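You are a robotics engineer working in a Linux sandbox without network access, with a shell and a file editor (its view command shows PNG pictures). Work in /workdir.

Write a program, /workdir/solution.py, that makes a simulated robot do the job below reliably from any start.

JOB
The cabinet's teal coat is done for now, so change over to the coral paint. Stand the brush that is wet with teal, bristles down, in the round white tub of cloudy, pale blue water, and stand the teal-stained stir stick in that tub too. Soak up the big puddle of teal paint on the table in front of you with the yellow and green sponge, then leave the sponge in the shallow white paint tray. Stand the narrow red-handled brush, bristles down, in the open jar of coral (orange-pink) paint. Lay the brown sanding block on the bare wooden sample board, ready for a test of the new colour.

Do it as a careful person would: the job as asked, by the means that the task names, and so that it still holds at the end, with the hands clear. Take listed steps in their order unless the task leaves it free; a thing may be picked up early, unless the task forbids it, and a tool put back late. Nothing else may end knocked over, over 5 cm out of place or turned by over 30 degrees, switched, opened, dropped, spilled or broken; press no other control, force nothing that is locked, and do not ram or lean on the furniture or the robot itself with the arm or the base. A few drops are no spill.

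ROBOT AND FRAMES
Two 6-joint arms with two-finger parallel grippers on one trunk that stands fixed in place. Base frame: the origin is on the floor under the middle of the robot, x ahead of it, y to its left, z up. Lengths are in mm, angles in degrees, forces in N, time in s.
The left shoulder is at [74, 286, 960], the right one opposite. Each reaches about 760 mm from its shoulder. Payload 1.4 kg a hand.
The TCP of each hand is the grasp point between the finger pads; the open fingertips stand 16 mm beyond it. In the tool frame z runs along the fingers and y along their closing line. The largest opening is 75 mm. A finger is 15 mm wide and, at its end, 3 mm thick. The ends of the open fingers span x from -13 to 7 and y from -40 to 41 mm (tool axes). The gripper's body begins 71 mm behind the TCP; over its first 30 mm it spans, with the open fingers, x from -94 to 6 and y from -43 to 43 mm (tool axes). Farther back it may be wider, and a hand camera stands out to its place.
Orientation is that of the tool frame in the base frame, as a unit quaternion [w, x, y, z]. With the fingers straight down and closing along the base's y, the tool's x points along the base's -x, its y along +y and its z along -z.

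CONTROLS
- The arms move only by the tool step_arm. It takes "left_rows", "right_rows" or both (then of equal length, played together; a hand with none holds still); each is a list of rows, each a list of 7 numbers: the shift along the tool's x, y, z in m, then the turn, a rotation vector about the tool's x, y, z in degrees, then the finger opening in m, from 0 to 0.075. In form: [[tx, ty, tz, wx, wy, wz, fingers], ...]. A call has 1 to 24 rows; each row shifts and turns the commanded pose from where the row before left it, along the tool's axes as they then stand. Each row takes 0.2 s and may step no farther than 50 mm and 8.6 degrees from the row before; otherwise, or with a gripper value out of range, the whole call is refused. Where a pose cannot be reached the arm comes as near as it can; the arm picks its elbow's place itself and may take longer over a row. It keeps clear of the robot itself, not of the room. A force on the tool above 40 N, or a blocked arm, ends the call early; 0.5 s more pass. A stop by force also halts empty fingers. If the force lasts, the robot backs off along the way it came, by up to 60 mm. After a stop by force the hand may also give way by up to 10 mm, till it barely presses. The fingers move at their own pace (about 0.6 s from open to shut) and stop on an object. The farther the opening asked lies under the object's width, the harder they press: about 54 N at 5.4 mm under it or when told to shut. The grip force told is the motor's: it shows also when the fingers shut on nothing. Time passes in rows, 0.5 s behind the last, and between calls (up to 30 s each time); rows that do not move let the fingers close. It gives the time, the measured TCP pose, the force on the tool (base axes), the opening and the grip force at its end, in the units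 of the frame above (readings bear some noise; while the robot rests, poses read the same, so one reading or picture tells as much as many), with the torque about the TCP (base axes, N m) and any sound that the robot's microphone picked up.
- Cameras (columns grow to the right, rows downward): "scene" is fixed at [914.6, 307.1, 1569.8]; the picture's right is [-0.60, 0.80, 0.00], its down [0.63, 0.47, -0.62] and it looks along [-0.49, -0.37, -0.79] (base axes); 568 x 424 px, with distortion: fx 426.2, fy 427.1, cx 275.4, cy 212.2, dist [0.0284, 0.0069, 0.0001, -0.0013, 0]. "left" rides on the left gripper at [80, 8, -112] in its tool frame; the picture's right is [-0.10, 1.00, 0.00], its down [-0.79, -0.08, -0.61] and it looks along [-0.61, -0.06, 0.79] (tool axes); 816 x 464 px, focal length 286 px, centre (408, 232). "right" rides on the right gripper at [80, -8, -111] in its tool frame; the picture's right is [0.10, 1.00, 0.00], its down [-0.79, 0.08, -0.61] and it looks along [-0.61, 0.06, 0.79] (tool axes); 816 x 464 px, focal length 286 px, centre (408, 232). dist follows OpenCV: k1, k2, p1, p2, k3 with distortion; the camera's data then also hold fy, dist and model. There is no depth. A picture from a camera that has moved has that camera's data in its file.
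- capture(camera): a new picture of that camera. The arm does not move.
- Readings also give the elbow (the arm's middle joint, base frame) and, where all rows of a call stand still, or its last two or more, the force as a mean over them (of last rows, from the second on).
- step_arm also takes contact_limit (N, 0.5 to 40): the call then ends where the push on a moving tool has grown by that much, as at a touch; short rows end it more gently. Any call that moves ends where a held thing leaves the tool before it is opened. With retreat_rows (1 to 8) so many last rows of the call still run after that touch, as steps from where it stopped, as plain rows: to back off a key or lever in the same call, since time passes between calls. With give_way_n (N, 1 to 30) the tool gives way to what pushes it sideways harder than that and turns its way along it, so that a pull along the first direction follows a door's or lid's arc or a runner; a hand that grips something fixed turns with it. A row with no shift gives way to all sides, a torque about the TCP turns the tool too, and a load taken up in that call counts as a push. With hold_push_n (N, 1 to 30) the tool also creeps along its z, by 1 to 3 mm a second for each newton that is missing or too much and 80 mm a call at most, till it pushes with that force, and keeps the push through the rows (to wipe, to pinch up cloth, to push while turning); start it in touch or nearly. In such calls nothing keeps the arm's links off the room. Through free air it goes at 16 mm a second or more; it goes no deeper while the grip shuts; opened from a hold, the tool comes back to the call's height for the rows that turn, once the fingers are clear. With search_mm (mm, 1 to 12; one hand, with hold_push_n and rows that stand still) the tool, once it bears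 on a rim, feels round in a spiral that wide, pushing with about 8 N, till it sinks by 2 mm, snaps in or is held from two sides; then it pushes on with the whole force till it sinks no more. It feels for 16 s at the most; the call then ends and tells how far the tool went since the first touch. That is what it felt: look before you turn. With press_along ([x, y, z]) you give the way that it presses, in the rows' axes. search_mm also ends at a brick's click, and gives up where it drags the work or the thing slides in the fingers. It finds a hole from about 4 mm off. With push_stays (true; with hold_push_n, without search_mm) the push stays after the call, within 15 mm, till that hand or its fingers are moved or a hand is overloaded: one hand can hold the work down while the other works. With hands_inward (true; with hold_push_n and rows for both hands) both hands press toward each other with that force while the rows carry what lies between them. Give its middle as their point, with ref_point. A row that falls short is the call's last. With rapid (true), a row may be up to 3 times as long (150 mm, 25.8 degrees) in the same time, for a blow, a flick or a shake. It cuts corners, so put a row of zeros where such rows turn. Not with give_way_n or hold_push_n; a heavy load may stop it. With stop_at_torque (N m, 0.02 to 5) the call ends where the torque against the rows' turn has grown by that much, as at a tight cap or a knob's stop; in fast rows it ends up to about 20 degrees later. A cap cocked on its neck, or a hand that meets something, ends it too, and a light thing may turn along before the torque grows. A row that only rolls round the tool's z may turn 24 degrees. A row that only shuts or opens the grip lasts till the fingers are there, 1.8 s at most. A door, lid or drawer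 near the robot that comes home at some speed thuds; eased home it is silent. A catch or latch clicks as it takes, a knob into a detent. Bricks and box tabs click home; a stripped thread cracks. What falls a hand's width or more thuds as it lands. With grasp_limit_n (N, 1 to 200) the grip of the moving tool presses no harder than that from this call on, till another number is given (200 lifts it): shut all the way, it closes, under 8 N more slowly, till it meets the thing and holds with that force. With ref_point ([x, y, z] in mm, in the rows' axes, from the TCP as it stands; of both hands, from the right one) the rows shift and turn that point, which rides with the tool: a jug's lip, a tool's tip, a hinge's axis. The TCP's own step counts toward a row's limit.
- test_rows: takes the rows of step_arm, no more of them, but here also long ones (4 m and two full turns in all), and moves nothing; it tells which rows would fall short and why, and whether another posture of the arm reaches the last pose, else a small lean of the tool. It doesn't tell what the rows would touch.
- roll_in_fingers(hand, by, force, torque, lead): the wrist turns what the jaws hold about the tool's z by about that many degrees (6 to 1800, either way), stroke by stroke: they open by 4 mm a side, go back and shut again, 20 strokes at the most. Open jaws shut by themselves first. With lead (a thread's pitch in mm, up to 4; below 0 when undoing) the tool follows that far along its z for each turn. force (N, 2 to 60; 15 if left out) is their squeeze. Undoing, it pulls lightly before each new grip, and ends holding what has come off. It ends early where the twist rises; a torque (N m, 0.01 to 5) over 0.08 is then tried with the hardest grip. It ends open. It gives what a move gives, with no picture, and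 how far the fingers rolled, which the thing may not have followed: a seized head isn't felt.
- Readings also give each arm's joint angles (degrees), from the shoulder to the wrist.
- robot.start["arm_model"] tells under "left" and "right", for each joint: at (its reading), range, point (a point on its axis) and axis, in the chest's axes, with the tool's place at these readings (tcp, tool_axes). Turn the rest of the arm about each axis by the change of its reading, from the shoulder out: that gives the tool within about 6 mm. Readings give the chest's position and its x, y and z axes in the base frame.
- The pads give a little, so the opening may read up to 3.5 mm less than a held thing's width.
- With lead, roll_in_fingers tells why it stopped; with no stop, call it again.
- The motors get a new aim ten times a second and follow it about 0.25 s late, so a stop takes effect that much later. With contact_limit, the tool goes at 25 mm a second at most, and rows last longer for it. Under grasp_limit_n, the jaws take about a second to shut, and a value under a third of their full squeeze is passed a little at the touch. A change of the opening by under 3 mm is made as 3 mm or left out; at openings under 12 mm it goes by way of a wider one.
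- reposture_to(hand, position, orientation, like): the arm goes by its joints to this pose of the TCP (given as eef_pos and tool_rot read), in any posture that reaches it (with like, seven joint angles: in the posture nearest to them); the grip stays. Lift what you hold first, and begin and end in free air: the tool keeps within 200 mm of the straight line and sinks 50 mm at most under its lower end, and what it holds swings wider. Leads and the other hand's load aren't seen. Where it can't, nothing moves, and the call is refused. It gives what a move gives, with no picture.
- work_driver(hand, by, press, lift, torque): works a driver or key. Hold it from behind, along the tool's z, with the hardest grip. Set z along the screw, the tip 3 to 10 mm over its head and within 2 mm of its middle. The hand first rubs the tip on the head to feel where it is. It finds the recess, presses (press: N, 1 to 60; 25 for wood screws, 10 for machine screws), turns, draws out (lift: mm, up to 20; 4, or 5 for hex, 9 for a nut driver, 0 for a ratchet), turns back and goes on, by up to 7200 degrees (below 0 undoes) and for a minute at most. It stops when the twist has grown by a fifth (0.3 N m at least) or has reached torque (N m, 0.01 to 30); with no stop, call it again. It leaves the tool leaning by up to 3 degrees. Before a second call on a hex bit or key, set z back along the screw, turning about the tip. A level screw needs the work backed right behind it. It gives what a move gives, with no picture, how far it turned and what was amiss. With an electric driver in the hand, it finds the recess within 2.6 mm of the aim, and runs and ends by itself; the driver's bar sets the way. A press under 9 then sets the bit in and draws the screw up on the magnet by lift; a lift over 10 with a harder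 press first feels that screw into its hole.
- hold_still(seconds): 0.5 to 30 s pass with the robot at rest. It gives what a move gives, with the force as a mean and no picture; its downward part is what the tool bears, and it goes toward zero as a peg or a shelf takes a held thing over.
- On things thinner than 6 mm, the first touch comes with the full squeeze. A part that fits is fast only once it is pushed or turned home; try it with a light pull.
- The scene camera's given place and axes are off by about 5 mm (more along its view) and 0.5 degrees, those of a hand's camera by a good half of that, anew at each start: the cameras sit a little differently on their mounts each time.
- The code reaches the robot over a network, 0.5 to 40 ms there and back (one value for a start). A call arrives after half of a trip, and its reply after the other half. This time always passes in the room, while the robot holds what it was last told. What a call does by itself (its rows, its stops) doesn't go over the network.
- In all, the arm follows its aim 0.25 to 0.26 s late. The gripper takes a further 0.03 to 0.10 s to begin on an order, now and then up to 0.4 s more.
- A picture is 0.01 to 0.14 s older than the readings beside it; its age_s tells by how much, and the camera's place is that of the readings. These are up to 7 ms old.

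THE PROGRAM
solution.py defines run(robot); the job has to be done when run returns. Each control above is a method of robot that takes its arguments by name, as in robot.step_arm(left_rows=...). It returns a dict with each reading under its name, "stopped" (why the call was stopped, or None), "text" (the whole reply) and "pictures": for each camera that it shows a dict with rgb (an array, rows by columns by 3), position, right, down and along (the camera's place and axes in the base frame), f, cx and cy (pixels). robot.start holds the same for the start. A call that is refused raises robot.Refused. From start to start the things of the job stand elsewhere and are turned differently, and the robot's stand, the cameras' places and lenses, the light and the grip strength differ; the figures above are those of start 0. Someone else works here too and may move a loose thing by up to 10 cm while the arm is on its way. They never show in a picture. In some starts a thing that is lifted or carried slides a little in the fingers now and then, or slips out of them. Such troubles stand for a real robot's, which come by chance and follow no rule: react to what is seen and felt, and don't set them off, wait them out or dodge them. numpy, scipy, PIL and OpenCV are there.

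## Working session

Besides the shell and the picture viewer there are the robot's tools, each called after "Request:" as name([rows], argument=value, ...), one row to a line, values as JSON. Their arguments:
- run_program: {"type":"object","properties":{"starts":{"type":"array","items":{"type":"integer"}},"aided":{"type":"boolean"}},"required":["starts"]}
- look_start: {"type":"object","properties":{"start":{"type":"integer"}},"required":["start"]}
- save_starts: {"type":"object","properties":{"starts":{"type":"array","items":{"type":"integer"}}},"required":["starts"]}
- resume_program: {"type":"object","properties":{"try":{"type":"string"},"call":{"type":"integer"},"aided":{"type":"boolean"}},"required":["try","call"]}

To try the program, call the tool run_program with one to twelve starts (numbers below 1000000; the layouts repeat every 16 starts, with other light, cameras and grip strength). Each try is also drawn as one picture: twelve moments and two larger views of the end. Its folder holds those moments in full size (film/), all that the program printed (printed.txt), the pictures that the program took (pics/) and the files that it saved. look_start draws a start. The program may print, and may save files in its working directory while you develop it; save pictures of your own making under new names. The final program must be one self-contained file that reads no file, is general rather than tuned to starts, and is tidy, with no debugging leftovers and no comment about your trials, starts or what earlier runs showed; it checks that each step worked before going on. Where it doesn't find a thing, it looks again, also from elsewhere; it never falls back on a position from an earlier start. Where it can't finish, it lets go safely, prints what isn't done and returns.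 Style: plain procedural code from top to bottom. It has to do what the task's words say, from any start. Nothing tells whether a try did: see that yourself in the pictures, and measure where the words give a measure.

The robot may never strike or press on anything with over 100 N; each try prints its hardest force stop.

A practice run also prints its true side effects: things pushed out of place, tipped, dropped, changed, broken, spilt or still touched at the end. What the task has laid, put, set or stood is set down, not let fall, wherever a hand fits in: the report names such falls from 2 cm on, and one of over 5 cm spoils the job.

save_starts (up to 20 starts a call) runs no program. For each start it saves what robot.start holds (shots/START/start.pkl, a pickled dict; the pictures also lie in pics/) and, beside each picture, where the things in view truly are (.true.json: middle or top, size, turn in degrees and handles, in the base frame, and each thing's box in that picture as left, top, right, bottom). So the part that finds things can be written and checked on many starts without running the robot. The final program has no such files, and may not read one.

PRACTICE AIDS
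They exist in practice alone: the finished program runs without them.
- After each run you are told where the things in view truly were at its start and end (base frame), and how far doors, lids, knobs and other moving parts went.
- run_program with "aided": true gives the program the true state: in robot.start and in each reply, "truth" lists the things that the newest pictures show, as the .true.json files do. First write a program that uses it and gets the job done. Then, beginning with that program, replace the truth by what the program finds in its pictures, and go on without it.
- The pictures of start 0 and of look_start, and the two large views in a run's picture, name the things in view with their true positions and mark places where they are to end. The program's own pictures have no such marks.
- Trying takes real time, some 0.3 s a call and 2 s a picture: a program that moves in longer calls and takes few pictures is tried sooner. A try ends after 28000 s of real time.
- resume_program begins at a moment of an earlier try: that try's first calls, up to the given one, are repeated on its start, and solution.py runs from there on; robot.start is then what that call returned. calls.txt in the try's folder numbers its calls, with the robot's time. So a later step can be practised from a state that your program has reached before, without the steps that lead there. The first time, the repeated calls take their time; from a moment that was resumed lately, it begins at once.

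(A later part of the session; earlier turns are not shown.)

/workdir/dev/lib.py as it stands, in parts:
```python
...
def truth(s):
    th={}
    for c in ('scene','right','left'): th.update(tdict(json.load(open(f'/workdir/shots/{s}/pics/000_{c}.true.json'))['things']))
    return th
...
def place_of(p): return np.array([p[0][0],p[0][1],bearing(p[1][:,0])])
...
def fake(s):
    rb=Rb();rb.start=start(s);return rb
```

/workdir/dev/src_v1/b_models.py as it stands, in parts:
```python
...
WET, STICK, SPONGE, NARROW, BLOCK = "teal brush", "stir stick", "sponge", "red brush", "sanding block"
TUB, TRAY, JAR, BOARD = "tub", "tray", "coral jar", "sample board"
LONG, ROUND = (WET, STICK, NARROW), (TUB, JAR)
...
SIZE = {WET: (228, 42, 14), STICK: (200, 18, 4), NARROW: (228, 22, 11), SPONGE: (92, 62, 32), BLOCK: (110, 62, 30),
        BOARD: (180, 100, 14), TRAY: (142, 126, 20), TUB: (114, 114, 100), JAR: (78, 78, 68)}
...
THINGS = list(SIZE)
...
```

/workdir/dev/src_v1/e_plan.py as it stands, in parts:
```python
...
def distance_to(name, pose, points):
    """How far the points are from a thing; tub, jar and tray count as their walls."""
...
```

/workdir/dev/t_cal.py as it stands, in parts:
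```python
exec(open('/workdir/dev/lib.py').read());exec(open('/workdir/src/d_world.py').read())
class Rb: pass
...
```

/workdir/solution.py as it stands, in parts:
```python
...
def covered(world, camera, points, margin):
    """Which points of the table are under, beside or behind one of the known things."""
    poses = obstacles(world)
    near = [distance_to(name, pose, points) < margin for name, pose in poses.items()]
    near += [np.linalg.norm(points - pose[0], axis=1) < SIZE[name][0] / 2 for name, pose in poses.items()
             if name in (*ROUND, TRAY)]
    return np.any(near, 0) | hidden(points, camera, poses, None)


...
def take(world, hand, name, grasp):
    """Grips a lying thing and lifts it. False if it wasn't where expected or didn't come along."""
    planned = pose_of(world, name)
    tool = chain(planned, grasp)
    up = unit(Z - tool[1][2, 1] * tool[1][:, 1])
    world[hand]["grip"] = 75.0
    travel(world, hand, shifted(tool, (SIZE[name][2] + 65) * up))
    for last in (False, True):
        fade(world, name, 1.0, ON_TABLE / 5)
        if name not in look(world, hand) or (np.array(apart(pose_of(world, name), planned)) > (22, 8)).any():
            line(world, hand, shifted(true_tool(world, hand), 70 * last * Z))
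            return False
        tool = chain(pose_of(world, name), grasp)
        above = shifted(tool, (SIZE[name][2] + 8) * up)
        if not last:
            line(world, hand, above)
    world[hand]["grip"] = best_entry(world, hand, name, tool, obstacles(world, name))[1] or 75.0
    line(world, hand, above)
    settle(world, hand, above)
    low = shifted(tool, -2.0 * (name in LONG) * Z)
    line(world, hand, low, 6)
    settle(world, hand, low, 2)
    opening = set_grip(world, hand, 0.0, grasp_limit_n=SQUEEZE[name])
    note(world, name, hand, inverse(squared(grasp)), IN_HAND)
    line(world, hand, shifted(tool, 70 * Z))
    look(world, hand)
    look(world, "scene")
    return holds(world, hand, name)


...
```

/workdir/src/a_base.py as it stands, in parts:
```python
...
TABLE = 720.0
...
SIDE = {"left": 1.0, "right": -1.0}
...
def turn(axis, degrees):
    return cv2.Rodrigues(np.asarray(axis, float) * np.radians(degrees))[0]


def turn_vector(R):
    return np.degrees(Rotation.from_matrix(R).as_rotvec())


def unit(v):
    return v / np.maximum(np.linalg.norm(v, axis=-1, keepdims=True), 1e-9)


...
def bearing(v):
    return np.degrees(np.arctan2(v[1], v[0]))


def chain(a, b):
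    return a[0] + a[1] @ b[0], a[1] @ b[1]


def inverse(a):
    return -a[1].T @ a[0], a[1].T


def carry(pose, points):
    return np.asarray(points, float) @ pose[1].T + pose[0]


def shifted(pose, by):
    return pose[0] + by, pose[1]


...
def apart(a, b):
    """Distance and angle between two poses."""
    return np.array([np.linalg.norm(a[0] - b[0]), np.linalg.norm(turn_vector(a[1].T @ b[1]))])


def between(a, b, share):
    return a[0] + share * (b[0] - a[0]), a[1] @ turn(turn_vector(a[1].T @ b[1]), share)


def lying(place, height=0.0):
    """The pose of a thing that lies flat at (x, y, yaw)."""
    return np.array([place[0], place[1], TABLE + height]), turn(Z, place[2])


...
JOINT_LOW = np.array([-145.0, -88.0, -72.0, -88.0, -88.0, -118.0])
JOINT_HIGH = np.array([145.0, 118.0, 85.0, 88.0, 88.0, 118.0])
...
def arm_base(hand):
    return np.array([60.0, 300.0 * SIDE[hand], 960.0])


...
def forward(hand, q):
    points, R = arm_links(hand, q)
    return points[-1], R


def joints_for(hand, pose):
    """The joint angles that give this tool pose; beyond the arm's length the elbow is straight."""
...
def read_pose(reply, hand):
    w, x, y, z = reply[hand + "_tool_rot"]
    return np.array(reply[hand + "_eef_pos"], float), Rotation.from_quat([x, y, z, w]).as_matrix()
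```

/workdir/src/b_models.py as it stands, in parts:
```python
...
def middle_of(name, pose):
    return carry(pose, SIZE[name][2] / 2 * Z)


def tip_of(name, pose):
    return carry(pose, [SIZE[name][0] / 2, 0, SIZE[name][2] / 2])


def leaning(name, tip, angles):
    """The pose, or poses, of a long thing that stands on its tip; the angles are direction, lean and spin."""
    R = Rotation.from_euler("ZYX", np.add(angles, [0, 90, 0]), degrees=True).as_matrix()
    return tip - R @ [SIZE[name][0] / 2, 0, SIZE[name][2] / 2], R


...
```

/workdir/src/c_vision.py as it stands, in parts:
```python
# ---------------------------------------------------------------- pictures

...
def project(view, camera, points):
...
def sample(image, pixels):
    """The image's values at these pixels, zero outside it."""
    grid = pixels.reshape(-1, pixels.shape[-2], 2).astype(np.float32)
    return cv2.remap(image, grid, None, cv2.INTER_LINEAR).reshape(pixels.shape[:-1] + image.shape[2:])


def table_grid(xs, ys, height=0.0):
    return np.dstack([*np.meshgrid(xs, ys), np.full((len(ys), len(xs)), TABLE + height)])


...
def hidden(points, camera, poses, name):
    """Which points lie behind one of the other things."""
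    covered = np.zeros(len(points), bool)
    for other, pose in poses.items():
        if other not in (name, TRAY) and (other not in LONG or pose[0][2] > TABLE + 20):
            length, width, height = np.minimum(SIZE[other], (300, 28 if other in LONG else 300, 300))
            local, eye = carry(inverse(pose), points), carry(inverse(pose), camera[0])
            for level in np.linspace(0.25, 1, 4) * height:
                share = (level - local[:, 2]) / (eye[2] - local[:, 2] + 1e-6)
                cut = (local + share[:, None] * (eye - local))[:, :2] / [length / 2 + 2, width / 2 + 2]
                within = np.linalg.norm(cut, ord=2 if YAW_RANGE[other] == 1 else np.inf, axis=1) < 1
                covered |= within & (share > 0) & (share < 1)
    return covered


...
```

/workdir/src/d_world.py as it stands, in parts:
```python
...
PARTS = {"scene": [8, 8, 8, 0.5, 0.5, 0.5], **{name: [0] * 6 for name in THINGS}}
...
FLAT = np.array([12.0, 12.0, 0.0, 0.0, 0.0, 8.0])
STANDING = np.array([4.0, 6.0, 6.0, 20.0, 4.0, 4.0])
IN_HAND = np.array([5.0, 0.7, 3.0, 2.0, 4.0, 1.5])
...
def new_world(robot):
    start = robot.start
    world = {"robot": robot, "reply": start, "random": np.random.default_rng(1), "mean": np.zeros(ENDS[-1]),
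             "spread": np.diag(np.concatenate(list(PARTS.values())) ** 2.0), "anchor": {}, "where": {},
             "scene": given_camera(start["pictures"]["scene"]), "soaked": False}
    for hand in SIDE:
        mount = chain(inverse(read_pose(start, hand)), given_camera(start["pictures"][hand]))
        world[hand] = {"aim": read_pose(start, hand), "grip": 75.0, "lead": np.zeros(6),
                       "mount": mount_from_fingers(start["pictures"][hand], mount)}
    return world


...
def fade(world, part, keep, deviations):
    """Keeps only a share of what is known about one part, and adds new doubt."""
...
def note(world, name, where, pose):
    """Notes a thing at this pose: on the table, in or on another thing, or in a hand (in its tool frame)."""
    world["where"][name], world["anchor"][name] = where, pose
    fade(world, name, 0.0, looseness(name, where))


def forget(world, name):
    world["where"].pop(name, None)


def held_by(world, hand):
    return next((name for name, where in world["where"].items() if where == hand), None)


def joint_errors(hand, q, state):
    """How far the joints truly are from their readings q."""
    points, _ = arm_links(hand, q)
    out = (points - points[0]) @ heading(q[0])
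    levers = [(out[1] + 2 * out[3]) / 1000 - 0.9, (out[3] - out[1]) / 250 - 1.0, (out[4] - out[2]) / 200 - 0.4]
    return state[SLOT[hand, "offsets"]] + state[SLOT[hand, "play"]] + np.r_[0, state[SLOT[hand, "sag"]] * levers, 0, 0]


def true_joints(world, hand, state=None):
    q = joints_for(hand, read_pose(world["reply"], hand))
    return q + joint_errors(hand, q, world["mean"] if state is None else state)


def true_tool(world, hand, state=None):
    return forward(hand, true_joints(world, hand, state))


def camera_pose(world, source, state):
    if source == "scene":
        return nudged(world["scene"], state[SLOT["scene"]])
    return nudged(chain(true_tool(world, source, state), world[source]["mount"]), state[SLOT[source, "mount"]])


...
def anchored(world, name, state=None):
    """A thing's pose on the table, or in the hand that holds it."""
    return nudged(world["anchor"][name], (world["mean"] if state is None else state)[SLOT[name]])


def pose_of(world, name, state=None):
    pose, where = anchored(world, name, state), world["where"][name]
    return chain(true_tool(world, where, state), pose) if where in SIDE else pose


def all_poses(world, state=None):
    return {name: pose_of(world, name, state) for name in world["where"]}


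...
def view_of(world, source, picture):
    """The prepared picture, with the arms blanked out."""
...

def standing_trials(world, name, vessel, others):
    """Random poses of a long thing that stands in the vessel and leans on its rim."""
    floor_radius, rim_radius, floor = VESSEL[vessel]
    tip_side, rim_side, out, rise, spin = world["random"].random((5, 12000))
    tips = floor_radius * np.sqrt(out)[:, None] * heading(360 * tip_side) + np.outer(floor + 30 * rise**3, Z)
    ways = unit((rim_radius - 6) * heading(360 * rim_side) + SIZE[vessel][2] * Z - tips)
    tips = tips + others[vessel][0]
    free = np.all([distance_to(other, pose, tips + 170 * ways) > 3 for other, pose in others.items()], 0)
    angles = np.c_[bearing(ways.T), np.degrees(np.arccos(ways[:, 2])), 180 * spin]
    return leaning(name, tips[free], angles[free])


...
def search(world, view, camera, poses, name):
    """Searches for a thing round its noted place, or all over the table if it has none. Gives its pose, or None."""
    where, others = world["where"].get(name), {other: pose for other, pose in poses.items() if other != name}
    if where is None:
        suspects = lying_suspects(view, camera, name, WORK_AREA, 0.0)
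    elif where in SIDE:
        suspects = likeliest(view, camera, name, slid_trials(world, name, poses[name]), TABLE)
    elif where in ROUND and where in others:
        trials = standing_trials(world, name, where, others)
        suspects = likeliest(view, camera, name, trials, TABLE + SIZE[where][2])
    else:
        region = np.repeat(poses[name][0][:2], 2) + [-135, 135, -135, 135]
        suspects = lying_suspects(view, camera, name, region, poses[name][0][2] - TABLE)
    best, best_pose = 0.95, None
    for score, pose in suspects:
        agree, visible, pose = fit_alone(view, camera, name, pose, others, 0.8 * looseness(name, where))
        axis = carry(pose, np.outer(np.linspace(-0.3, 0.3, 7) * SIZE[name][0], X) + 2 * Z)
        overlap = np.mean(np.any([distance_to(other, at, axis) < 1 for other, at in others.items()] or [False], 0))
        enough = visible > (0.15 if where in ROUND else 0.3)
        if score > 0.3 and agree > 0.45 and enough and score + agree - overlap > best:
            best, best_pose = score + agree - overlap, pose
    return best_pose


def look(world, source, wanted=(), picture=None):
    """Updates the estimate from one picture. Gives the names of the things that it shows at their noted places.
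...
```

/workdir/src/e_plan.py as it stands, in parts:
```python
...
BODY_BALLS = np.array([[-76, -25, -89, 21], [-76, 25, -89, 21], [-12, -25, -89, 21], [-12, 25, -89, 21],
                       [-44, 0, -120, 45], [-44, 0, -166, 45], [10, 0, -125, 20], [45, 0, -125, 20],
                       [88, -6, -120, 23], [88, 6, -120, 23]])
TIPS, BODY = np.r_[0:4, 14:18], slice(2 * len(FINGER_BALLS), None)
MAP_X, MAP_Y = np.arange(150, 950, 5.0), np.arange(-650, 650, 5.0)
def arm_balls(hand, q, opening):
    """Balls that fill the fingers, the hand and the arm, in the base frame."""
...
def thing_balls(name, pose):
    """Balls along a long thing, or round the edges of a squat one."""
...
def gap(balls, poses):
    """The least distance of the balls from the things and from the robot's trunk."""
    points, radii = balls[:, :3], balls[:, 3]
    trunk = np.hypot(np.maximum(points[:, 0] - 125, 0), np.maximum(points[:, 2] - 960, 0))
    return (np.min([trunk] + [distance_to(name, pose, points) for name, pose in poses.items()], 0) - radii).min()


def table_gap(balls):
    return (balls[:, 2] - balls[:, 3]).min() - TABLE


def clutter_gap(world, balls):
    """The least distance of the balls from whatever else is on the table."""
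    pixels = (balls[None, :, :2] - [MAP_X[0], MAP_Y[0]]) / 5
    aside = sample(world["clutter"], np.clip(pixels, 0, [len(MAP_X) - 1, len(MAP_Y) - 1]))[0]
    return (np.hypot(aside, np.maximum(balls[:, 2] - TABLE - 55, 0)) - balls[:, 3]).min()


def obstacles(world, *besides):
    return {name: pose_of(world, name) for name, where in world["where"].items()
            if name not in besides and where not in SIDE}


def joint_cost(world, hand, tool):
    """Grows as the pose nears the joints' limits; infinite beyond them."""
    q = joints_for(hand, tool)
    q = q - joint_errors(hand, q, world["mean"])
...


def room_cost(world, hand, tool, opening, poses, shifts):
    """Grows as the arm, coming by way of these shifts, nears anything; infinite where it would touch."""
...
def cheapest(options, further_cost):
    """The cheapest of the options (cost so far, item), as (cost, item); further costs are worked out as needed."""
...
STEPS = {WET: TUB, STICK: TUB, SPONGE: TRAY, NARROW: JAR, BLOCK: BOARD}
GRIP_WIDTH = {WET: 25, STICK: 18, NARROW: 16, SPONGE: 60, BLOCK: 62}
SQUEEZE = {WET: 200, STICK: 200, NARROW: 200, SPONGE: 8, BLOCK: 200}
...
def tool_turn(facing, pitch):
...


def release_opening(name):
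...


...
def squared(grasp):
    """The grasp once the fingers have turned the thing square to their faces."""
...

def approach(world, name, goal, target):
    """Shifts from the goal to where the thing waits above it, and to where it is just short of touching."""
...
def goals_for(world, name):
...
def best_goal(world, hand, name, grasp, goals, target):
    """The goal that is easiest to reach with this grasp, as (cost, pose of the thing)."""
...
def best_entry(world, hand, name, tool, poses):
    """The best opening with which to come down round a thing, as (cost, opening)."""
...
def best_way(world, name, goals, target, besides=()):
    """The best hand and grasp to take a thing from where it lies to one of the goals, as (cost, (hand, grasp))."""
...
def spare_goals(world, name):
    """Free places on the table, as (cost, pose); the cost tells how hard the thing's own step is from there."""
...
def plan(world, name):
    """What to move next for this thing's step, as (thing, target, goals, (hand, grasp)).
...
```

View /workdir/dev/v.png

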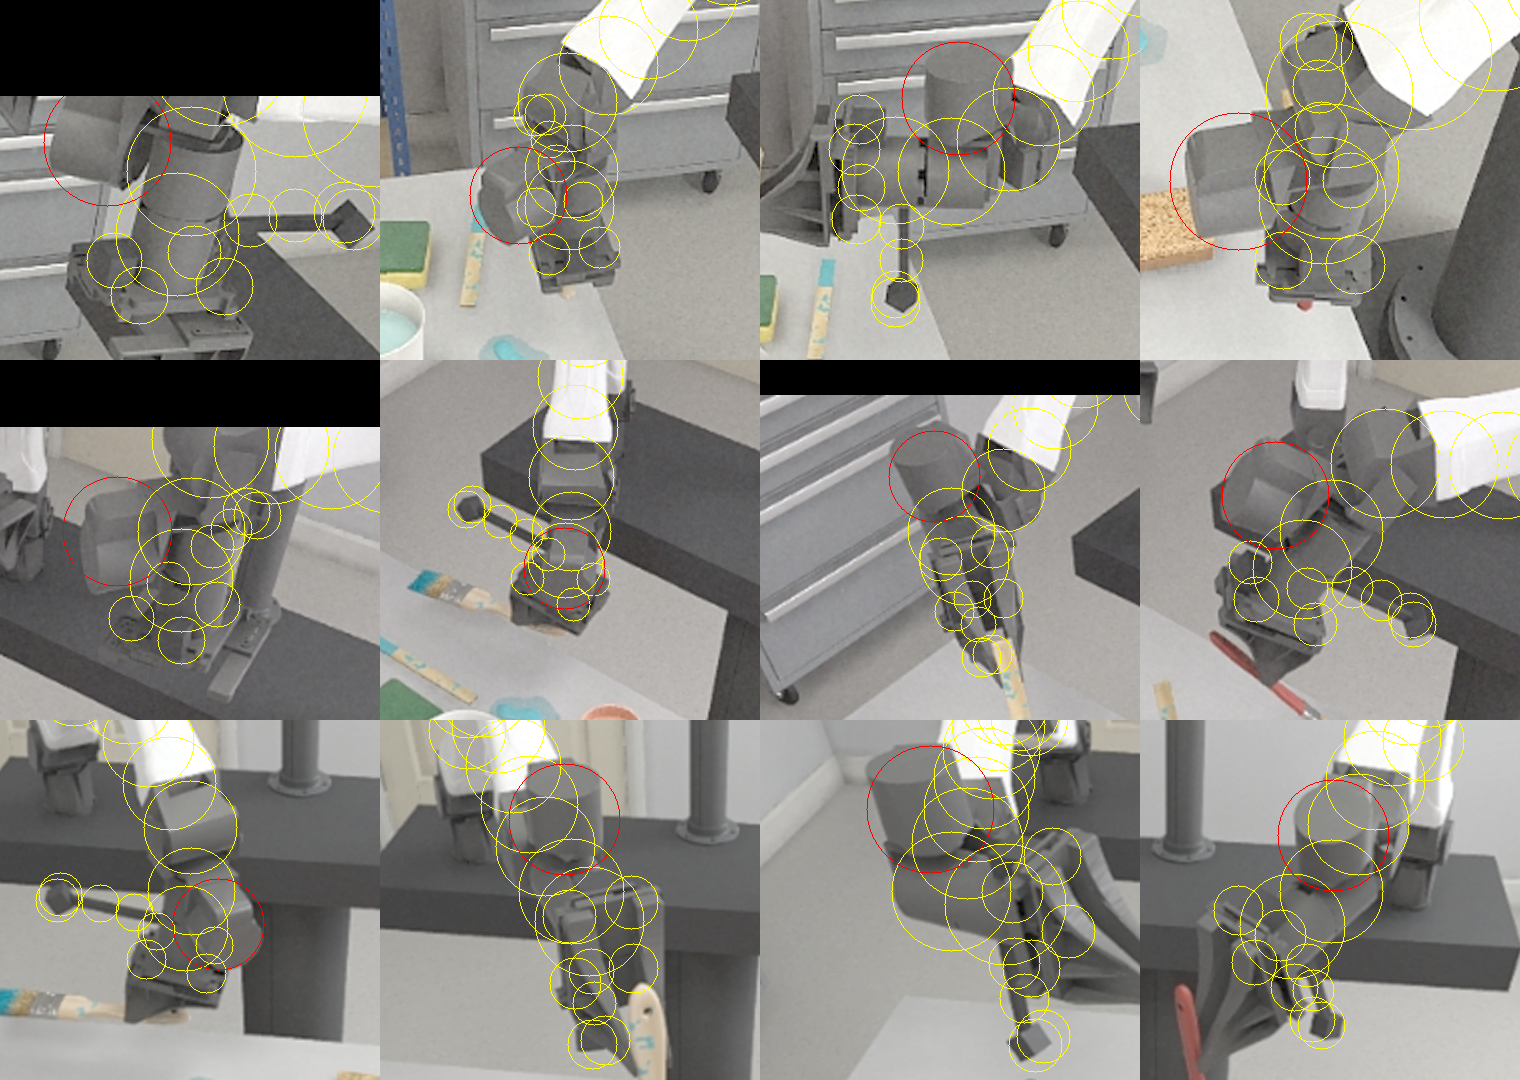

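```bash
cd /workdir; export OMP_NUM_THREADS=1; python - <<'E'
p='src/e_plan.py';s=open(p).read()
s=s.replace('''[-44, 0, -120, 45], [-44, 0, -166, 45], [10, 0, -125, 20], [45, 0, -125, 20],
                       [88,''','''[-44, 0, -120, 45], [-44, 0, -178, 45], [10, 0, -125, 20], [45, 0, -125, 20],
                       [88,''')
open(p,'w').write(s)
p='src/c_vision.py';s=open(p).read()
s=s.replace('''    """Which points lie behind one of the other things."""''','''    """Which points lie behind one of the other things, or in line with a handle that might be taken for them."""''')
s=s.replace('''                covered |= within & (share > 0) & (share < 1)''','''                covered |= within & (share > (-1 if name in LONG and other in LONG else 0)) & (share < 1)''')
open(p,'w').write(s)
p='src/d_world.py';s=open(p).read()
s=s.replace("STANDING = np.array([4.0, 6.0, 6.0, 20.0, 4.0, 4.0])","STANDING = np.array([2.5, 4.0, 3.0, 20.0, 2.5, 4.0])")
s=s.replace('''def standing_trials(world, name, vessel, others):
    """Random poses of a long thing that stands in the vessel and leans on its rim."""''','''def standing_trials(world, camera, name, vessel, others):
    """Random poses of a long thing that stands in the vessel and leans on its rim; brushes lean right across."""''')
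s=s.replace("random((5, 12000))","random((5, 12000 if name == STICK else 30000))")
s=s.replace('''floor + 30 * rise**3''','''floor + 20 * rise**2''')
s=s.replace('''    free = np.all([distance_to(other, pose, tips + 170 * ways) > 3 for other, pose in others.items()], 0)
    angles = np.c_[bearing(ways.T), np.degrees(np.arccos(ways[:, 2])), 180 * spin]
    return leaning(name, tips[free], angles[free])
''','''    leans = np.degrees(np.arccos(ways[:, 2]))
    keep = ~hidden(tips + 180 * ways, camera, others, name) if name == STICK else (leans > 39) & (leans < 52)
    return leaning(name, tips[keep], np.c_[bearing(ways.T), leans, 180 * spin][keep])
''')
s=s.replace("standing_trials(world, name, where, others)","standing_trials(world, camera, name, where, others)")
open(p,'w').write(s)
E
cat > src/f_motion.py <<'E'
# ---------------------------------------------------------------- moving

# how far each joint trails its command while it turns
FRICTION = np.array([0.2, 0.7, 0.55, 0.42, 0.4, 0.3])


class Setback(Exception):
    """Something didn't go as planned, and the step has to be taken up anew."""


def play(world, hand, poses, **options):
    """Commands the poses, as the arm reads them."""
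    arm, rows = world[hand], []
    for pose in poses:
        start, count = arm["aim"], int(max(apart(arm["aim"], pose) / (49, 8.4))) + 1
        for k in range(count):
            step = between(start, pose, (k + 1) / count)
            shift, R = chain(inverse(arm["aim"]), step)
            rows.append(np.r_[shift / 1000, turn_vector(R), arm["grip"] / 1000].tolist())
            arm["aim"] = step
    for first in range(0, len(rows), 24):
        reply = world["reply"] = world["robot"].step_arm(**{hand + "_rows": rows[first:first + 24]}, **options)
        name, trouble = held_by(world, hand), reply["stopped"]
        if name and (reply[hand + "_opening"] < 0.45 * GRIP_WIDTH[name] or "left the tool" in (trouble or "")):
            forget(world, name)
            trouble = f"the {name} slipped out of the fingers"
        if trouble or "out of reach" in reply["text"]:
            arm["aim"], arm["lead"] = read_pose(reply, hand), np.zeros(6)
            raise Setback(trouble or "a pose was out of reach")


def command_for(world, hand, q):
    wanted = q - joint_errors(hand, q, world["mean"]) + world[hand]["lead"]
    return forward(hand, np.clip(wanted, JOINT_LOW + 0.8, JOINT_HIGH - 0.8))


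def follow(world, hand, path):
    """Goes through these true joint angles, leading each joint by its friction."""
    arm, q, poses = world[hand], true_joints(world, hand), []
    keep = np.exp(-np.abs(path[-1] - q).max() / 40)
    fade(world, (hand, "play"), keep, np.sqrt(1 - keep**2) * np.array(PARTS[hand, "play"]))
    for before, after in zip([q, *path], path):
        arm["lead"] = np.clip(arm["lead"] + 4 * (after - before), -FRICTION, FRICTION)
        poses.append(command_for(world, hand, after))
    play(world, hand, poses)


def within_limits(world, hand, tool):
    q = joints_for(hand, tool)
    errors = joint_errors(hand, q, world["mean"])
    return np.clip(q, JOINT_LOW + errors, JOINT_HIGH + errors)


def eased(count):
    """Shares of a way that begin and end gently."""
    shares = np.linspace(0, 1, count + 1)[1:]
    return 0.35 * shares + 0.65 * (1 - np.cos(np.pi * shares)) / 2


def line(world, hand, *stops, step=12.0):
    """Moves the tool straight to each of these poses in turn."""
    path = []
    for start, end in zip([true_tool(world, hand), *stops], stops):
        count = int(max(apart(start, end) / (step, 4))) + 2
        path += [within_limits(world, hand, between(start, end, share)) for share in eased(count)]
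    follow(world, hand, path)


def settle(world, hand, tool, tries=3):
    """Corrects the command until the tool rests at the pose. Gives the distance that is left."""
    arm, q = world[hand], within_limits(world, hand, tool)
    for _ in range(tries):
        if (apart(true_tool(world, hand), tool) < (1.5, 0.8)).all():
            break
        error = q - true_joints(world, hand)
        lead = np.where(arm["lead"] * error > 0, arm["lead"] + 0.8 * error,
                        np.clip(arm["lead"] + 3 * error, -FRICTION, FRICTION))
        arm["lead"] = np.clip(lead, -FRICTION - 1.2, FRICTION + 1.2)
        play(world, hand, [command_for(world, hand, q)])
    return apart(true_tool(world, hand), tool)[0]


def set_grip(world, hand, opening, **options):
    world[hand]["grip"] = opening
    play(world, hand, [world[hand]["aim"]] * 2, **options)
    return world["reply"][hand + "_opening"]


def joint_path(hand, stops):
    """Rows of joint angles from the first of the stops through the others."""
    rows = [max(*apart(forward(hand, a), forward(hand, b)) / (28, 5.5), np.abs(b - a).max() / 6) + 1e-3
            for a, b in zip(stops, stops[1:])]
    way = np.r_[0, np.cumsum(rows)]
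    return np.array([np.interp(eased(int(way[-1]) + 2) * way[-1], way, joint) for joint in np.transpose(stops)]).T


def travel(world, hand, tool):
    """Goes to the pose by the way that keeps best clear of everything, and a load over the table."""
    name, poses = held_by(world, hand), obstacles(world)
    start, opening = true_tool(world, hand), max(world["reply"][hand + "_opening"], world[hand]["grip"])
    other = next(side for side in SIDE if side != hand)
    neighbour = arm_balls(other, true_joints(world, other), 75)[BODY]

    def risk(path):
        gaps = []
        for q in path[1:-1]:
            balls = arm_balls(hand, q, opening)
            if name:
                load = chain(forward(hand, q), anchored(world, name))
                balls = np.vstack([balls, thing_balls(name, load)])
                gaps.append(50 + 0.3 * (load[0][:2] - world["area"][0] + [0, 60]).min())
            spans = np.linalg.norm(balls[:, None, :3] - neighbour[:, :3], axis=2) - balls[:, 3:] - neighbour[:, 3]
            gaps.append(min(gap(balls, poses), table_gap(balls), spans.min() - 20, clutter_gap(world, balls) + 15))
        return 12 * np.exp(-np.clip(gaps, -60, None) / 12).sum()

    def raised(pose, up, back):
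        return within_limits(world, hand, shifted(pose, up * Z + back * unit((arm_base(hand) - pose[0]) * [1, 1, 0])))

    detours = [(0, 0), (60, 0), (130, 0), (200, 0), (60, 110), (180, 110)]
    paths = [joint_path(hand, [true_joints(world, hand), raised(start, *first), raised(tool, *last), raised(tool, 0, 0)])
             for first in detours for last in detours]
    follow(world, hand, list(cheapest([(0.1 * len(path), path) for path in paths], risk)[1]))


def park(world, hand):
    """Takes an empty hand out of the way, to where its camera overlooks the table."""
    tool = np.array([230.0, 470.0 * SIDE[hand], 1000.0]), tool_turn(30 * SIDE[hand], 80)
    if not held_by(world, hand) and apart(true_tool(world, hand), tool)[0] > 40:
        travel(world, hand, tool)
    if not held_by(world, hand) and world[hand]["grip"] < 75:
        set_grip(world, hand, 75.0)


def overlook(world, hand, point):
    """Takes the hand to where its camera sees the point beside the fingers, from a new side."""
    here, poses, options = true_tool(world, hand), obstacles(world), []
    for facing, pitch, aside in itertools.product(range(0, 360, 20), (95, 75, 55), (115, -115)):
        R = tool_turn(facing, pitch)
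        tool = point - R @ [20, aside, 170], R
        if (tool[0][:2] > world["area"][0] - [0, 60]).all() or not held_by(world, hand):
            cost = apart(here, tool)[1] / 60 + 6 * (apart(here, tool)[0] < 80) + joint_cost(world, hand, tool)
            options.append((cost + 6 * hidden(point[None], chain(tool, world[hand]["mount"]), poses, None)[0], tool))

    def further_cost(tool):
        hanging = np.array([[*tool[0], 55.0]])
        return room_cost(world, hand, tool, 75, poses, [0 * Z]) + 6 * np.exp(-gap(hanging, poses) / 15)

    tool = cheapest(options, further_cost)[1]
    if tool:
        travel(world, hand, tool)


def withdraw(world):
    """After a setback, lifts the hands clear and sets the arms' commands to where the arms are."""
    robot = world["robot"]
    for hand in SIDE:
        if apart(true_tool(world, hand), (arm_base(hand) + [170, 170 * SIDE[hand], 40], np.eye(3)))[0] < 40:
            continue
        try:
            tool = true_tool(world, hand)
            if not held_by(world, hand) and world[hand]["grip"] == 0:
                set_grip(world, hand, min(world["reply"][hand + "_opening"] + 20, 75.0))
            line(world, hand, shifted(tool, np.clip(TABLE + 260 - tool[0][2], 20, 90) * Z))
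            position, R = read_pose(world["reply"], hand)
            world["reply"] = robot.reposture_to(
                hand=hand, position=position.tolist(), like=list(world["reply"][hand + "_joint angles"]),
                orientation=np.roll(Rotation.from_matrix(R).as_quat(), 1).tolist())
            world[hand].update(aim=(position, R), lead=np.zeros(6))
        except (Setback, robot.Refused) as reason:
            print(f"the {hand} hand didn't get clear: {reason}")
E
cat > src/g_task.py <<'E'
# ---------------------------------------------------------------- finding the things

def unknown(world):
    return [name for name in THINGS if name not in world["where"]]


def covered(world, camera, points, margin):
    """Which points of the table are under, beside or behind one of the known things."""
    poses = all_poses(world)
    near = [distance_to(name, pose, points) < margin for name, pose in poses.items()]
    near += [np.linalg.norm(points - pose[0], axis=1) < SIZE[name][0] / 2 for name, pose in poses.items()
             if name in (*ROUND, TRAY)]
    return np.any(near, 0) | hidden(points, camera, poses, None)


def map_clutter(world):
    """From the last scene picture, notes how far each spot of the table is from anything but the things of the job."""
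    view, camera = world["view"], camera_pose(world, "scene", world["mean"])
    grid = table_grid(MAP_X, MAP_Y, 12)
    pixels = project(view, camera, grid)
    light = sample(view["levels"], pixels)[..., 0]
    odd = (light > 0) & ((sample(view["grey"], pixels) < 0.3) | (light < 0.5)) & (grid[..., 0] > 400)
    odd &= (sample(view["teal"], pixels) < 0.2) & ~covered(world, camera, grid.reshape(-1, 3), 20).reshape(odd.shape)
    odd = cv2.morphologyEx(np.uint8(odd), cv2.MORPH_OPEN, np.ones((3, 3)))
    world["clutter"] = 5 * cv2.distanceTransform(1 - odd, cv2.DIST_L2, 5)


def paint_in_view(world, source):
    """Points of the table, 2 mm apart, that are teal in the last picture."""
    view, camera = world["view"], camera_pose(world, source, world["mean"])
    grid = table_grid(np.arange(300, 720, 2.0), np.arange(-420, 300, 2.0))
    pixels = project(view, camera, grid)
    points = grid[(sample(view["teal"], pixels) > 0.5) & (sample(view["open"], pixels) > 0.9)]
    return points[~covered(world, camera, points, 9)]


def extend_puddle(world, source):
    """Adds what the last picture shows of the largest patch of paint to the puddle's outline."""
    points = np.vstack([world["puddle"], paint_in_view(world, source)])
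    if len(points):
        crowd = (np.linalg.norm(points[::7, None] - points[::3], axis=2) < 35).sum(1)
        world["puddle"] = points[np.linalg.norm(points - points[::7][crowd.argmax()], axis=1) < 70]


def survey(world):
    """Finds the things, the puddle and the rest of what is on the table."""
    pictures = world["robot"].start["pictures"]
    for source in ("scene", *SIDE):
        look(world, source, unknown(world), pictures[source])
    look(world, "scene", unknown(world), pictures["scene"])
    map_clutter(world)
    extend_puddle(world, "scene")
    places = np.array([pose[0][:2] for pose in all_poses(world).values()] + [(450, 0)])
    world["area"] = places.min(0), places.max(0)
    for hand in SIDE:
        park(world, hand)
    for source in (*SIDE, "scene"):
        look(world, source, unknown(world))
        extend_puddle(world, source)
    map_clutter(world)


def locate(world, name):
    """Looks for a thing from more and more places. True once a picture shows it."""
    if name in look(world, "scene", [name]):
        return True
    for hand in SIDE:
        park(world, hand)
    for source in ("scene", *SIDE):
        if name in look(world, source, [name]):
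            return True
    spots = [np.array([520.0, y, TABLE]) for y in (-250, -50, 50, 280)]
    if name in world["where"]:
        spots = [middle_of(name, pose_of(world, name))] * 2
    for spot in spots:
        free = [hand for hand in SIDE if not held_by(world, hand)]
        hand = min(free, key=lambda side: np.linalg.norm(arm_base(side) - spot))
        park(world, next(side for side in SIDE if side != hand))
        overlook(world, hand, spot)
        if name in look(world, hand, [name]):
            return True
    return False


def find(world, name):
    """Makes sure where a thing is; if it isn't near its noted place, it is sought all over the table."""
    if name in world["where"] and locate(world, name):
        return
    forget(world, name)
    if not locate(world, name):
        raise Setback(f"the {name} can't be found")


# ---------------------------------------------------------------- picking and placing

def take(world, hand, name, grasp):
    """Grips a lying thing and lifts it."""
    park(world, next(side for side in SIDE if side != hand))
    planned = pose_of(world, name)
    tool = chain(planned, grasp)
    up = unit(Z - tool[1][2, 1] * tool[1][:, 1])
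    world[hand]["grip"] = 75.0
    travel(world, hand, shifted(tool, (SIZE[name][2] + 75) * up))
    for _ in range(2):
        fade(world, name, 1.0, FLAT / 5)
        if name not in look(world, hand, [name]):
            forget(world, name)
            raise Setback(f"the {name} isn't where it was")
        tool = chain(pose_of(world, name), grasp)
        opening = best_entry(world, hand, name, tool, obstacles(world, name))[1]
        if not opening or (apart(pose_of(world, name), planned) > (22, 8)).any():
            raise Setback(f"the {name} needs another grasp")
        world[hand]["grip"] = opening
        above = shifted(tool, (SIZE[name][2] + 10) * up)
        line(world, hand, above)
    settle(world, hand, above)
    low = shifted(tool, -2.0 * (name in LONG) * Z)
    line(world, hand, low, step=6)
    if settle(world, hand, low, 2) > 9:
        raise Setback(f"the fingers didn't get down beside the {name}")
    width = set_grip(world, hand, 0.0, grasp_limit_n=SQUEEZE[name])
    if not 0.6 * GRIP_WIDTH[name] < width < GRIP_WIDTH[name] + 8:
        raise Setback(f"the fingers didn't close on the {name}")
    note(world, name, hand, inverse(squared(grasp)))
    line(world, hand, shifted(tool, 60 * Z))
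    check_hold(world, hand)


def check_hold(world, hand, *wanted):
    """Sees how the thing lies in the fingers now. Gives the names of the things that were seen."""
    name = held_by(world, hand)
    fade(world, name, 1.0, IN_HAND / 2)
    seen = look(world, hand, [name]) | look(world, "scene", [name, *wanted])
    if not seen >= {name, *wanted}:
        seen |= look(world, next(side for side in SIDE if side != hand), [name, *wanted])
    return seen


def put(world, hand, target, goals):
    """Sets the held thing down at the best of the goals, and lets go."""
    name = held_by(world, hand)
    hold = anchored(world, name)
    goal = best_goal(world, hand, name, inverse(hold), goals, target)[1]
    if goal is None:
        raise Setback(f"the {name} can't be set down as it is held")
    shifts, watched = approach(world, name, goal, target), [target] if target != TOP else []
    bases = [pose_of(world, other) for other in watched]
    tool = chain(goal, inverse(hold))
    travel(world, hand, shifted(tool, shifts[0]))
    for shift in (shifts[1], 8 * unit(shifts[1])):
        check_hold(world, hand, *watched)
        moves = [pose_of(world, other)[0] - base[0] for other, base in zip(watched, bases)]
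        if any((apart(pose_of(world, other), base) > (18, 8)).any() for other, base in zip(watched, bases)):
            raise Setback(f"the {target} has moved")
        if (apart(anchored(world, name), hold) > (18, 7)).any():
            raise Setback(f"the {name} has slid in the fingers")
        tool = shifted(chain(goal, inverse(anchored(world, name))), sum(moves))
        line(world, hand, shifted(tool, shift))
        settle(world, hand, shifted(tool, shift), 2)
    line(world, hand, shifted(tool, -3 * Z), step=5)
    if apart(true_tool(world, hand), tool)[0] > 14:
        raise Setback(f"the {name} didn't get down to its place")
    pose = shifted(goal, sum(moves))
    if name != STICK and target in ROUND:
        pose = leaning(name, tip_of(name, pose) + 5 * Z, (bearing(-pose[1][:, 0]), 45, 0))
    note(world, name, target, pose)
    set_grip(world, hand, release_opening(name))
    away = -60 * tool[1][:, 2] if target in ROUND else 60 * Z
    line(world, hand, shifted(tool, away))


def in_place(world, name):
    """Whether the thing, as last seen, stands in its vessel or lies on its support."""
    target = STEPS[name]
    if world["where"].get(name) != target or target not in world["where"]:
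        return False
    pose = chain(inverse(pose_of(world, target)), pose_of(world, name))
    if target in ROUND:
        tip = tip_of(name, pose)
        return np.hypot(*tip[:2]) < SIZE[target][0] / 2 + 12 and tip[2] < SIZE[target][2] - 25
    return (np.abs(pose[0][:2]) < np.array(SIZE[target][:2]) / 2 - 28).all()


# ---------------------------------------------------------------- soaking up the puddle

def wiping_stops(world, hand, paint):
    """Tool poses that press the held sponge on the paint and then sweep it over all of it."""
    grasp, poses = inverse(anchored(world, SPONGE)), obstacles(world)

    def stop_cost(goal):
        room = gap(thing_balls(SPONGE, goal), poses)
        return best_goal(world, hand, SPONGE, grasp, [(0, goal)], TOP)[0] + (5 * np.exp(-room / 4) if room > 2 else np.inf)

    options = []
    for yaw in range(0, 360, 15):
        frame = lying([0, 0, yaw])
        local = carry(inverse(frame), paint)[:, :2]
        middle = (local.min(0) + local.max(0)) / 2
        sweep = np.maximum(np.ptp(local, axis=0) / 2 - np.array(SIZE[SPONGE][:2]) / 2 + 14, 5)
        stops, total = [], 0
        for corner in ((0, 0), (1, 1), (-1, 1), (-1, -1), (1, -1)):
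            places = [middle + sweep * corner + shift for shift in itertools.product((0, 8, -8, 18, -18), repeat=2)]
            cost, goal = cheapest([(np.linalg.norm(place - places[0]) / 6, (carry(frame, [*place, 0]), frame[1]))
                                   for place in places], stop_cost)
            stops += [chain(goal, grasp)] if goal else []
            total += min(cost, 15)
        options.append((total if stops else np.inf, stops))
    return cheapest(options, lambda _: 0)[1]


def soak(world, hand):
    """Presses the held sponge on the puddle and wipes, until no more than a trace is seen."""
    if not len(world["puddle"]):
        raise Setback("the puddle can't be found")
    paint = world["puddle"]
    for turn_number in range(3):
        stops = wiping_stops(world, hand, paint)
        if not stops:
            raise Setback("the puddle is out of reach")
        travel(world, hand, shifted(stops[0], 40 * Z))
        hold = anchored(world, SPONGE)
        check_hold(world, hand)
        stops = [shifted(chain(chain(stop, hold), inverse(anchored(world, SPONGE))), -3 * Z) for stop in stops]
        line(world, hand, stops[0], step=6)
        world["reply"] = world["robot"].hold_still(seconds=2.5)
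        line(world, hand, *stops[1:], stops[min(1, len(stops) - 1)], stops[0], step=5)
        line(world, hand, shifted(stops[0], 50 * Z))
        overlook(world, hand, world["puddle"].mean(0))
        left = []
        for source in (hand, "scene"):
            look(world, source)
            points = paint_in_view(world, source)
            left.append(points[np.linalg.norm(points - world["puddle"].mean(0), axis=1) < 95])
        paint = max(left, key=len)
        print("LEFT", [len(a) for a in left], len(world["puddle"]))
        if len(paint) < 12:
            world["soaked"] = True
            return
    world["soaked"] = True


# ---------------------------------------------------------------- the job

def holder_of(world, name):
    return world["where"][name] if world["where"].get(name) in SIDE else None


def set_aside(world, hand):
    """Lays what the hand holds on a free part of the table."""
    put(world, hand, TOP, spare_goals(world, held_by(world, hand)))


def advance(world, name):
    """Does the next part of one thing's step."""
    target, hand = STEPS[name], holder_of(world, name)
    for side in SIDE:
        if side != hand and held_by(world, side):
            set_aside(world, side)
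    if not hand:
        find(world, name)
        find(world, target)
        move = plan(world, name)
        if not move:
            raise Setback(f"no way was found to take the {name} to the {target}")
        thing, destination, goals, (hand, grasp) = move
        take(world, hand, thing, grasp)
        if destination == TOP:
            put(world, hand, TOP, goals)
            return
    if name == SPONGE and not world["soaked"]:
        soak(world, hand)
    if target not in world["where"]:
        find(world, target)
    goals = goals_for(world, name)
    if best_goal(world, hand, name, inverse(anchored(world, name)), goals, target)[1] is None:
        set_aside(world, hand)
        return
    put(world, hand, target, goals)
    park(world, hand)
    look(world, hand, [name])
    find(world, name)


def run(robot):
    world = new_world(robot)
    survey(world)
    for name in STEPS:
        for _ in range(8):
            if in_place(world, name):
                break
            try:
                advance(world, name)
            except Setback as reason:
                print(reason)
                withdraw(world)
    for hand in SIDE:
        park(world, hand)
    look(world, "scene")
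    for name, target in STEPS.items():
        if not in_place(world, name):
            print(f"Not done: the {name} isn't at the {target}.")
E
python - <<'E'
p='/workdir/src/d_world.py';s=open(p).read()
s=s.replace('"soaked": False}','"puddle": np.zeros((0, 3)), "soaked": False}')
open(p,'w').write(s)
E
cat > dev/t_plan.py <<'E'
exec(open('/workdir/dev/lib.py').read())
for s in range(int(sys.argv[1]),int(sys.argv[2])):
    rb=fake(s);T=truth(s);w=new_world(rb)
    for n in THINGS: note(w,n,TOP,lying(T[n]))
    w['view']=view_of(w,'scene',rb.start['pictures']['scene']);map_clutter(w);extend_puddle(w,'scene')
    P=np.array([T[n][:2] for n in THINGS]);w['area']=P.min(0),P.max(0)
    for n in STEPS:
      for k in range(3):
        t0=time.time();m=plan(w,n)
        if m is None: print(s,n,'NONE');del w['where'][n];break
        th,t,goals,(h,g)=m;c=best_way(w,th,goals,t)[0] if t!=TOP else 0
        c2,goal=best_goal(w,h,th,squared(g),goals,t);tool=chain(goal,squared(g));extra=''
        ce,op=best_entry(w,h,th,chain(pose_of(w,th),g),obstacles(w,th))
        if th==SPONGE and t!=TOP:
            note(w,th,h,inverse(squared(g)));st=wiping_stops(w,h,w['puddle']);extra='wipe %s'%(None if not st else len(st))
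            if st:
                cov=np.any([distance_to(SPONGE,chain(between(a,b,x),anchored(w,SPONGE)),w['puddle']+5*Z)<-3 for a,b in zip(st,st[1:]+st[1:2]) for x in (0,.3,.6,1)],0);extra+=' cover %.2f n%d'%(cov.mean(),len(cov))
        print(s,th[:5],'->',t[:4],h[0],'%.1f (%.1f+%.1f)'%(c,ce,c2),'x%d f%d p%d'%(g[0][0],-np.sign(g[1][0,0]),np.degrees(np.arctan2(-g[1][2,2],g[1][0,2]*-np.sign(g[1][0,0])))),'r%d op%d'%(np.degrees(np.arcsin(g[1][2,1])),op),'to %d lean %d spin %d'%(bearing(-goal[1][:,0]),np.degrees(np.arccos(-goal[1][2,0])),bearing(goal[1][2,[2,1]])) if t in ROUND else place_of(goal).round() if t==TOP else '',extra,'%.0fs'%(time.time()-t0))
        if t in ROUND and th!=STICK: goal=leaning(th,tip_of(th,goal)+5*Z,(bearing(-goal[1][:,0]),45,0))
        note(w,th,t,goal)
        if t!=TOP: break
E
python dev/t_plan.py 0 8 > /tmp/a1.txt 2>&1 & python dev/t_plan.py 8 16 > /tmp/a2.txt 2>&1; wait; cat /tmp/a1.txt /tmp/a2.txt
```

```text
0 teal  -> tub r 0.6 (0.0+0.4) x-50 f-1 p90 r0 op51 to 29 lean 38 spin 0  0s
0 stir  -> tub r 2.9 (0.4+2.3) x-55 f-1 p102 r0 op44 to -45 lean 10 spin 0  1s
0 spong -> tray r 5.0 (3.0+0.8) x24 f-1 p75 r0 op75  wipe 5 cover 1.00 n1035 2s
0 red b -> cora l 0.4 (0.1+0.0) x-35 f-1 p102 r0 op42 to -75 lean 38 spin 0  0s
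0 sandi -> samp l 3.3 (0.1+2.3) x0 f-1 p52 r0 op75   7s
1 teal  -> tub r 1.3 (0.0+1.0) x-50 f-1 p90 r0 op51 to -30 lean 34 spin -60  1s
1 spong -> tabl r 0.0 (0.3+4.1) x0 f-1 p90 r0 op75 [ 540. -120.   90.]  2s
1 stir  -> tub r 2.7 (0.6+1.8) x-55 f-1 p102 r0 op44 to -119 lean 10 spin -180  1s
1 spong -> tray r 2.4 (0.7+0.9) x0 f1 p52 r0 op75  wipe 5 cover 1.00 n675 2s
1 red b -> cora l 0.3 (0.0+0.1) x-35 f-1 p90 r0 op42 to -90 lean 38 spin 0  0s
1 sandi -> samp l 2.3 (0.1+1.3) x0 f1 p52 r0 op75   5s
2 teal  -> tub r 1.4 (0.1+1.1) x-50 f-1 p90 r0 op51 to -45 lean 34 spin -60  1s
2 stir  -> tub r 3.2 (0.3+2.6) x-55 f-1 p102 r0 op44 to -135 lean 10 spin 180  1s
2 spong -> tray r 3.2 (0.6+1.3) x12 f-1 p46 r0 op75  wipe 5 cover 1.00 n746 2s
2 red b -> cora l 1.1 (0.1+0.2) x-35 f-1 p75 r0 op42 to -75 lean 38 spin 0  0s
2 sandi -> samp l 9.5 (2.4+4.8) x34 f-1 p41 r0 op75   25s
3 teal  -> tub r 1.3 (0.0+1.0) x-50 f-1 p90 r0 op51 to -30 lean 34 spin -29  1s
3 stir  -> tub r 2.0 (0.0+1.7) x-55 f-1 p102 r0 op44 to 60 lean 10 spin 0  0s
3 spong -> tray r 1.8 (0.1+0.9) x0 f-1 p52 r0 op75  wipe 5 cover 1.00 n1054 2s
3 red b -> cora l 0.8 (0.1+0.5) x-35 f-1 p90 r0 op42 to -105 lean 33 spin -29  0s
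3 sandi -> samp l 1.7 (0.0+1.1) x0 f-1 p62 r0 op75   4s
4 teal  -> tub r 1.4 (0.0+1.1) x-50 f-1 p90 r0 op51 to -59 lean 34 spin -60  1s
4 stir  -> tub r 5.0 (1.8+1.1) x-83 f-1 p102 r0 op36 to -149 lean 10 spin 180  0s
4 spong -> tray r 1.8 (0.1+0.9) x0 f-1 p52 r0 op75  wipe 5 cover 1.00 n1070 2s
4 red b -> cora l 0.3 (0.0+0.0) x-35 f-1 p90 r0 op42 to -75 lean 38 spin 0  0s
4 sandi -> samp l 2.4 (0.2+1.3) x0 f1 p52 r0 op75   4s
5 teal  -> tub r 1.7 (0.0+1.4) x-50 f-1 p90 r0 op51 to -30 lean 34 spin -60  1s
5 stir  -> tub r 2.9 (0.5+2.2) x-55 f-1 p102 r0 op44 to -135 lean 10 spin 180  0s
5 spong -> tray r 7.4 (2.5+1.2) x12 f-1 p45 r-9 op75  wipe 5 cover 1.00 n1038 2s
5 red b -> cora l 1.1 (0.0+0.8) x-35 f-1 p90 r0 op42 to -120 lean 32 spin -60  1s
5 sandi -> samp l 4.3 (0.6+1.6) x-34 f1 p46 r0 op75   6s
6 teal  -> tub r 1.2 (0.0+1.0) x-50 f-1 p90 r0 op51 to 89 lean 34 spin 59  1s
6 stir  -> tub r 1.5 (0.1+1.1) x-55 f-1 p102 r0 op44 to 180 lean 10 spin 180  0s
6 spong -> tray r 2.1 (0.4+0.9) x0 f-1 p52 r0 op75  wipe 5 cover 1.00 n1005 2s
6 red b -> cora l 0.2 (0.0+0.0) x-35 f-1 p90 r0 op42 to -75 lean 38 spin 0  0s
6 sandi -> samp l 2.1 (0.1+1.1) x0 f1 p52 r0 op75   4s
7 teal  -> tub r 1.4 (0.0+1.1) x-50 f-1 p90 r0 op51 to -30 lean 34 spin -29  1s
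7 stir  -> tub r 7.3 (0.4+4.1) x-55 f1 p50 r0 op44 to -105 lean 10 spin 180  1s
7 spong -> tray r 1.9 (0.1+0.9) x0 f-1 p52 r0 op75  wipe 5 cover 1.00 n1040 2s
7 red b -> cora l 1.0 (0.0+0.8) x-35 f-1 p90 r0 op42 to -120 lean 32 spin -60  1s
7 sandi -> samp l 2.0 (0.1+1.1) x0 f1 p52 r0 op75   3s
8 teal  -> tub r 1.1 (0.0+0.9) x-50 f-1 p90 r0 op51 to 59 lean 34 spin 30  1s
8 stir  -> tub r 3.0 (0.2+1.6) x-70 f-1 p102 r0 op44 to -15 lean 10 spin 0  1s
8 spong -> tray r 1.8 (0.1+0.9) x0 f-1 p52 r0 op75  wipe 5 cover 1.00 n996 2s
8 red b -> cora l 1.0 (0.7+0.0) x-35 f-1 p102 r0 op42 to -90 lean 38 spin 0  0s
8 sandi -> samp l 2.9 (0.6+1.3) x0 f-1 p46 r0 op75   3s
9 teal  -> tub r 1.2 (0.0+1.0) x-50 f-1 p90 r0 op51 to -14 lean 34 spin -29  1s
9 stir  -> tub r 3.0 (0.4+2.3) x-55 f-1 p102 r0 op44 to 74 lean 10 spin 0  1s
9 spong -> tray r 1.8 (0.1+0.9) x0 f-1 p52 r0 op75  wipe 5 cover 1.00 n1034 2s
9 red b -> cora l 1.3 (0.6+0.5) x-35 f-1 p90 r0 op42 to 0 lean 33 spin 30  0s
9 sandi -> samp l 2.1 (0.1+1.1) x0 f-1 p52 r0 op75   2s
10 teal  -> tub r 1.8 (0.0+1.6) x-50 f-1 p90 r0 op51 to -45 lean 34 spin -60  3s
10 stir  -> tabl r 0.0 (0.0+2.6) x-55 f1 p90 r0 op44 [ 441. -365.  -90.]  2s
10 stir  -> tub r 2.3 (0.0+2.0) x-55 f-1 p102 r0 op44 to -149 lean 10 spin 180  1s
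10 spong -> tray r 2.7 (0.1+1.0) x24 f-1 p52 r0 op75  wipe 5 cover 1.00 n926 2s
10 red b -> cora l 1.1 (0.2+0.8) x-35 f-1 p90 r0 op42 to -135 lean 32 spin -60  1s
10 sandi -> samp l 5.1 (0.6+2.4) x34 f-1 p46 r0 op75   9s
11 teal  -> tub r 1.0 (0.0+0.8) x-50 f-1 p90 r0 op51 to 30 lean 34 spin 30  1s
11 stir  -> tub r 2.5 (0.0+2.2) x-55 f-1 p102 r0 op44 to -45 lean 10 spin 0  0s
11 spong -> tray r 1.8 (0.3+0.9) x0 f-1 p62 r0 op75  wipe 5 cover 1.00 n1070 2s
11 red b -> cora l 0.4 (0.1+0.1) x-35 f-1 p90 r0 op42 to -60 lean 38 spin 0  0s
11 sandi -> samp l 1.9 (0.1+1.2) x0 f1 p62 r0 op75   4s
12 teal  -> tub r 0.9 (0.0+0.7) x-50 f-1 p90 r0 op51 to 59 lean 34 spin 30  1s
12 stir  -> tub r 1.7 (0.0+1.4) x-55 f-1 p102 r0 op44 to -30 lean 10 spin 0  0s
12 spong -> tray r 3.9 (2.7+0.6) x0 f1 p62 r0 op75  wipe 5 cover 1.00 n526 2s
12 red b -> cora l 0.3 (0.0+0.0) x-35 f-1 p90 r0 op42 to -90 lean 38 spin 0  1s
12 sandi -> samp l 2.8 (0.6+1.4) x0 f-1 p52 r0 op75   5s
13 teal  -> tub r 1.2 (0.0+1.0) x-50 f-1 p90 r0 op51 to -45 lean 34 spin -60  1s
13 stir  -> tub r 3.3 (0.2+1.0) x-83 f-1 p102 r0 op44 to -135 lean 10 spin 180  0s
13 spong -> tray r 2.0 (0.3+0.9) x0 f-1 p52 r0 op75  wipe 5 cover 1.00 n1047 2s
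13 red b -> cora l 0.3 (0.0+0.1) x-35 f-1 p90 r0 op42 to -75 lean 38 spin 0  0s
13 sandi -> samp l 2.1 (0.1+1.1) x0 f1 p52 r0 op75   2s
14 teal  -> tub r 1.5 (0.0+1.2) x-50 f-1 p90 r0 op51 to 120 lean 34 spin 59  2s
14 spong -> tabl r 0.0 (2.4+3.4) x0 f-1 p90 r0 op75 [ 431. -248.  -90.]  3s
14 stir  -> tub r 3.3 (1.0+2.0) x-55 f-1 p102 r0 op44 to -149 lean 10 spin 180  1s
14 spong -> tray r 1.8 (0.1+0.9) x0 f-1 p52 r0 op75  wipe 5 cover 1.00 n704 2s
14 red b -> cora l 0.7 (0.0+0.5) x-35 f-1 p90 r0 op42 to -105 lean 33 spin -29  1s
14 sandi -> samp l 3.4 (0.6+1.9) x0 f1 p46 r0 op75   9s
15 teal  -> tub r 1.1 (0.0+0.8) x-50 f-1 p90 r0 op51 to 74 lean 34 spin 30  1s
15 stir  -> tub r 4.2 (0.7+1.4) x-83 f-1 p102 r0 op44 to 0 lean 10 spin 0  0s
15 spong -> tray r 1.6 (0.1+0.6) x0 f-1 p52 r0 op75  wipe 5 cover 1.00 n794 2s
15 red b -> cora l 0.3 (0.0+0.0) x-35 f-1 p90 r0 op42 to -75 lean 38 spin 0  0s
15 sandi -> samp l 2.1 (0.1+1.1) x0 f1 p52 r0 op75   3s
```

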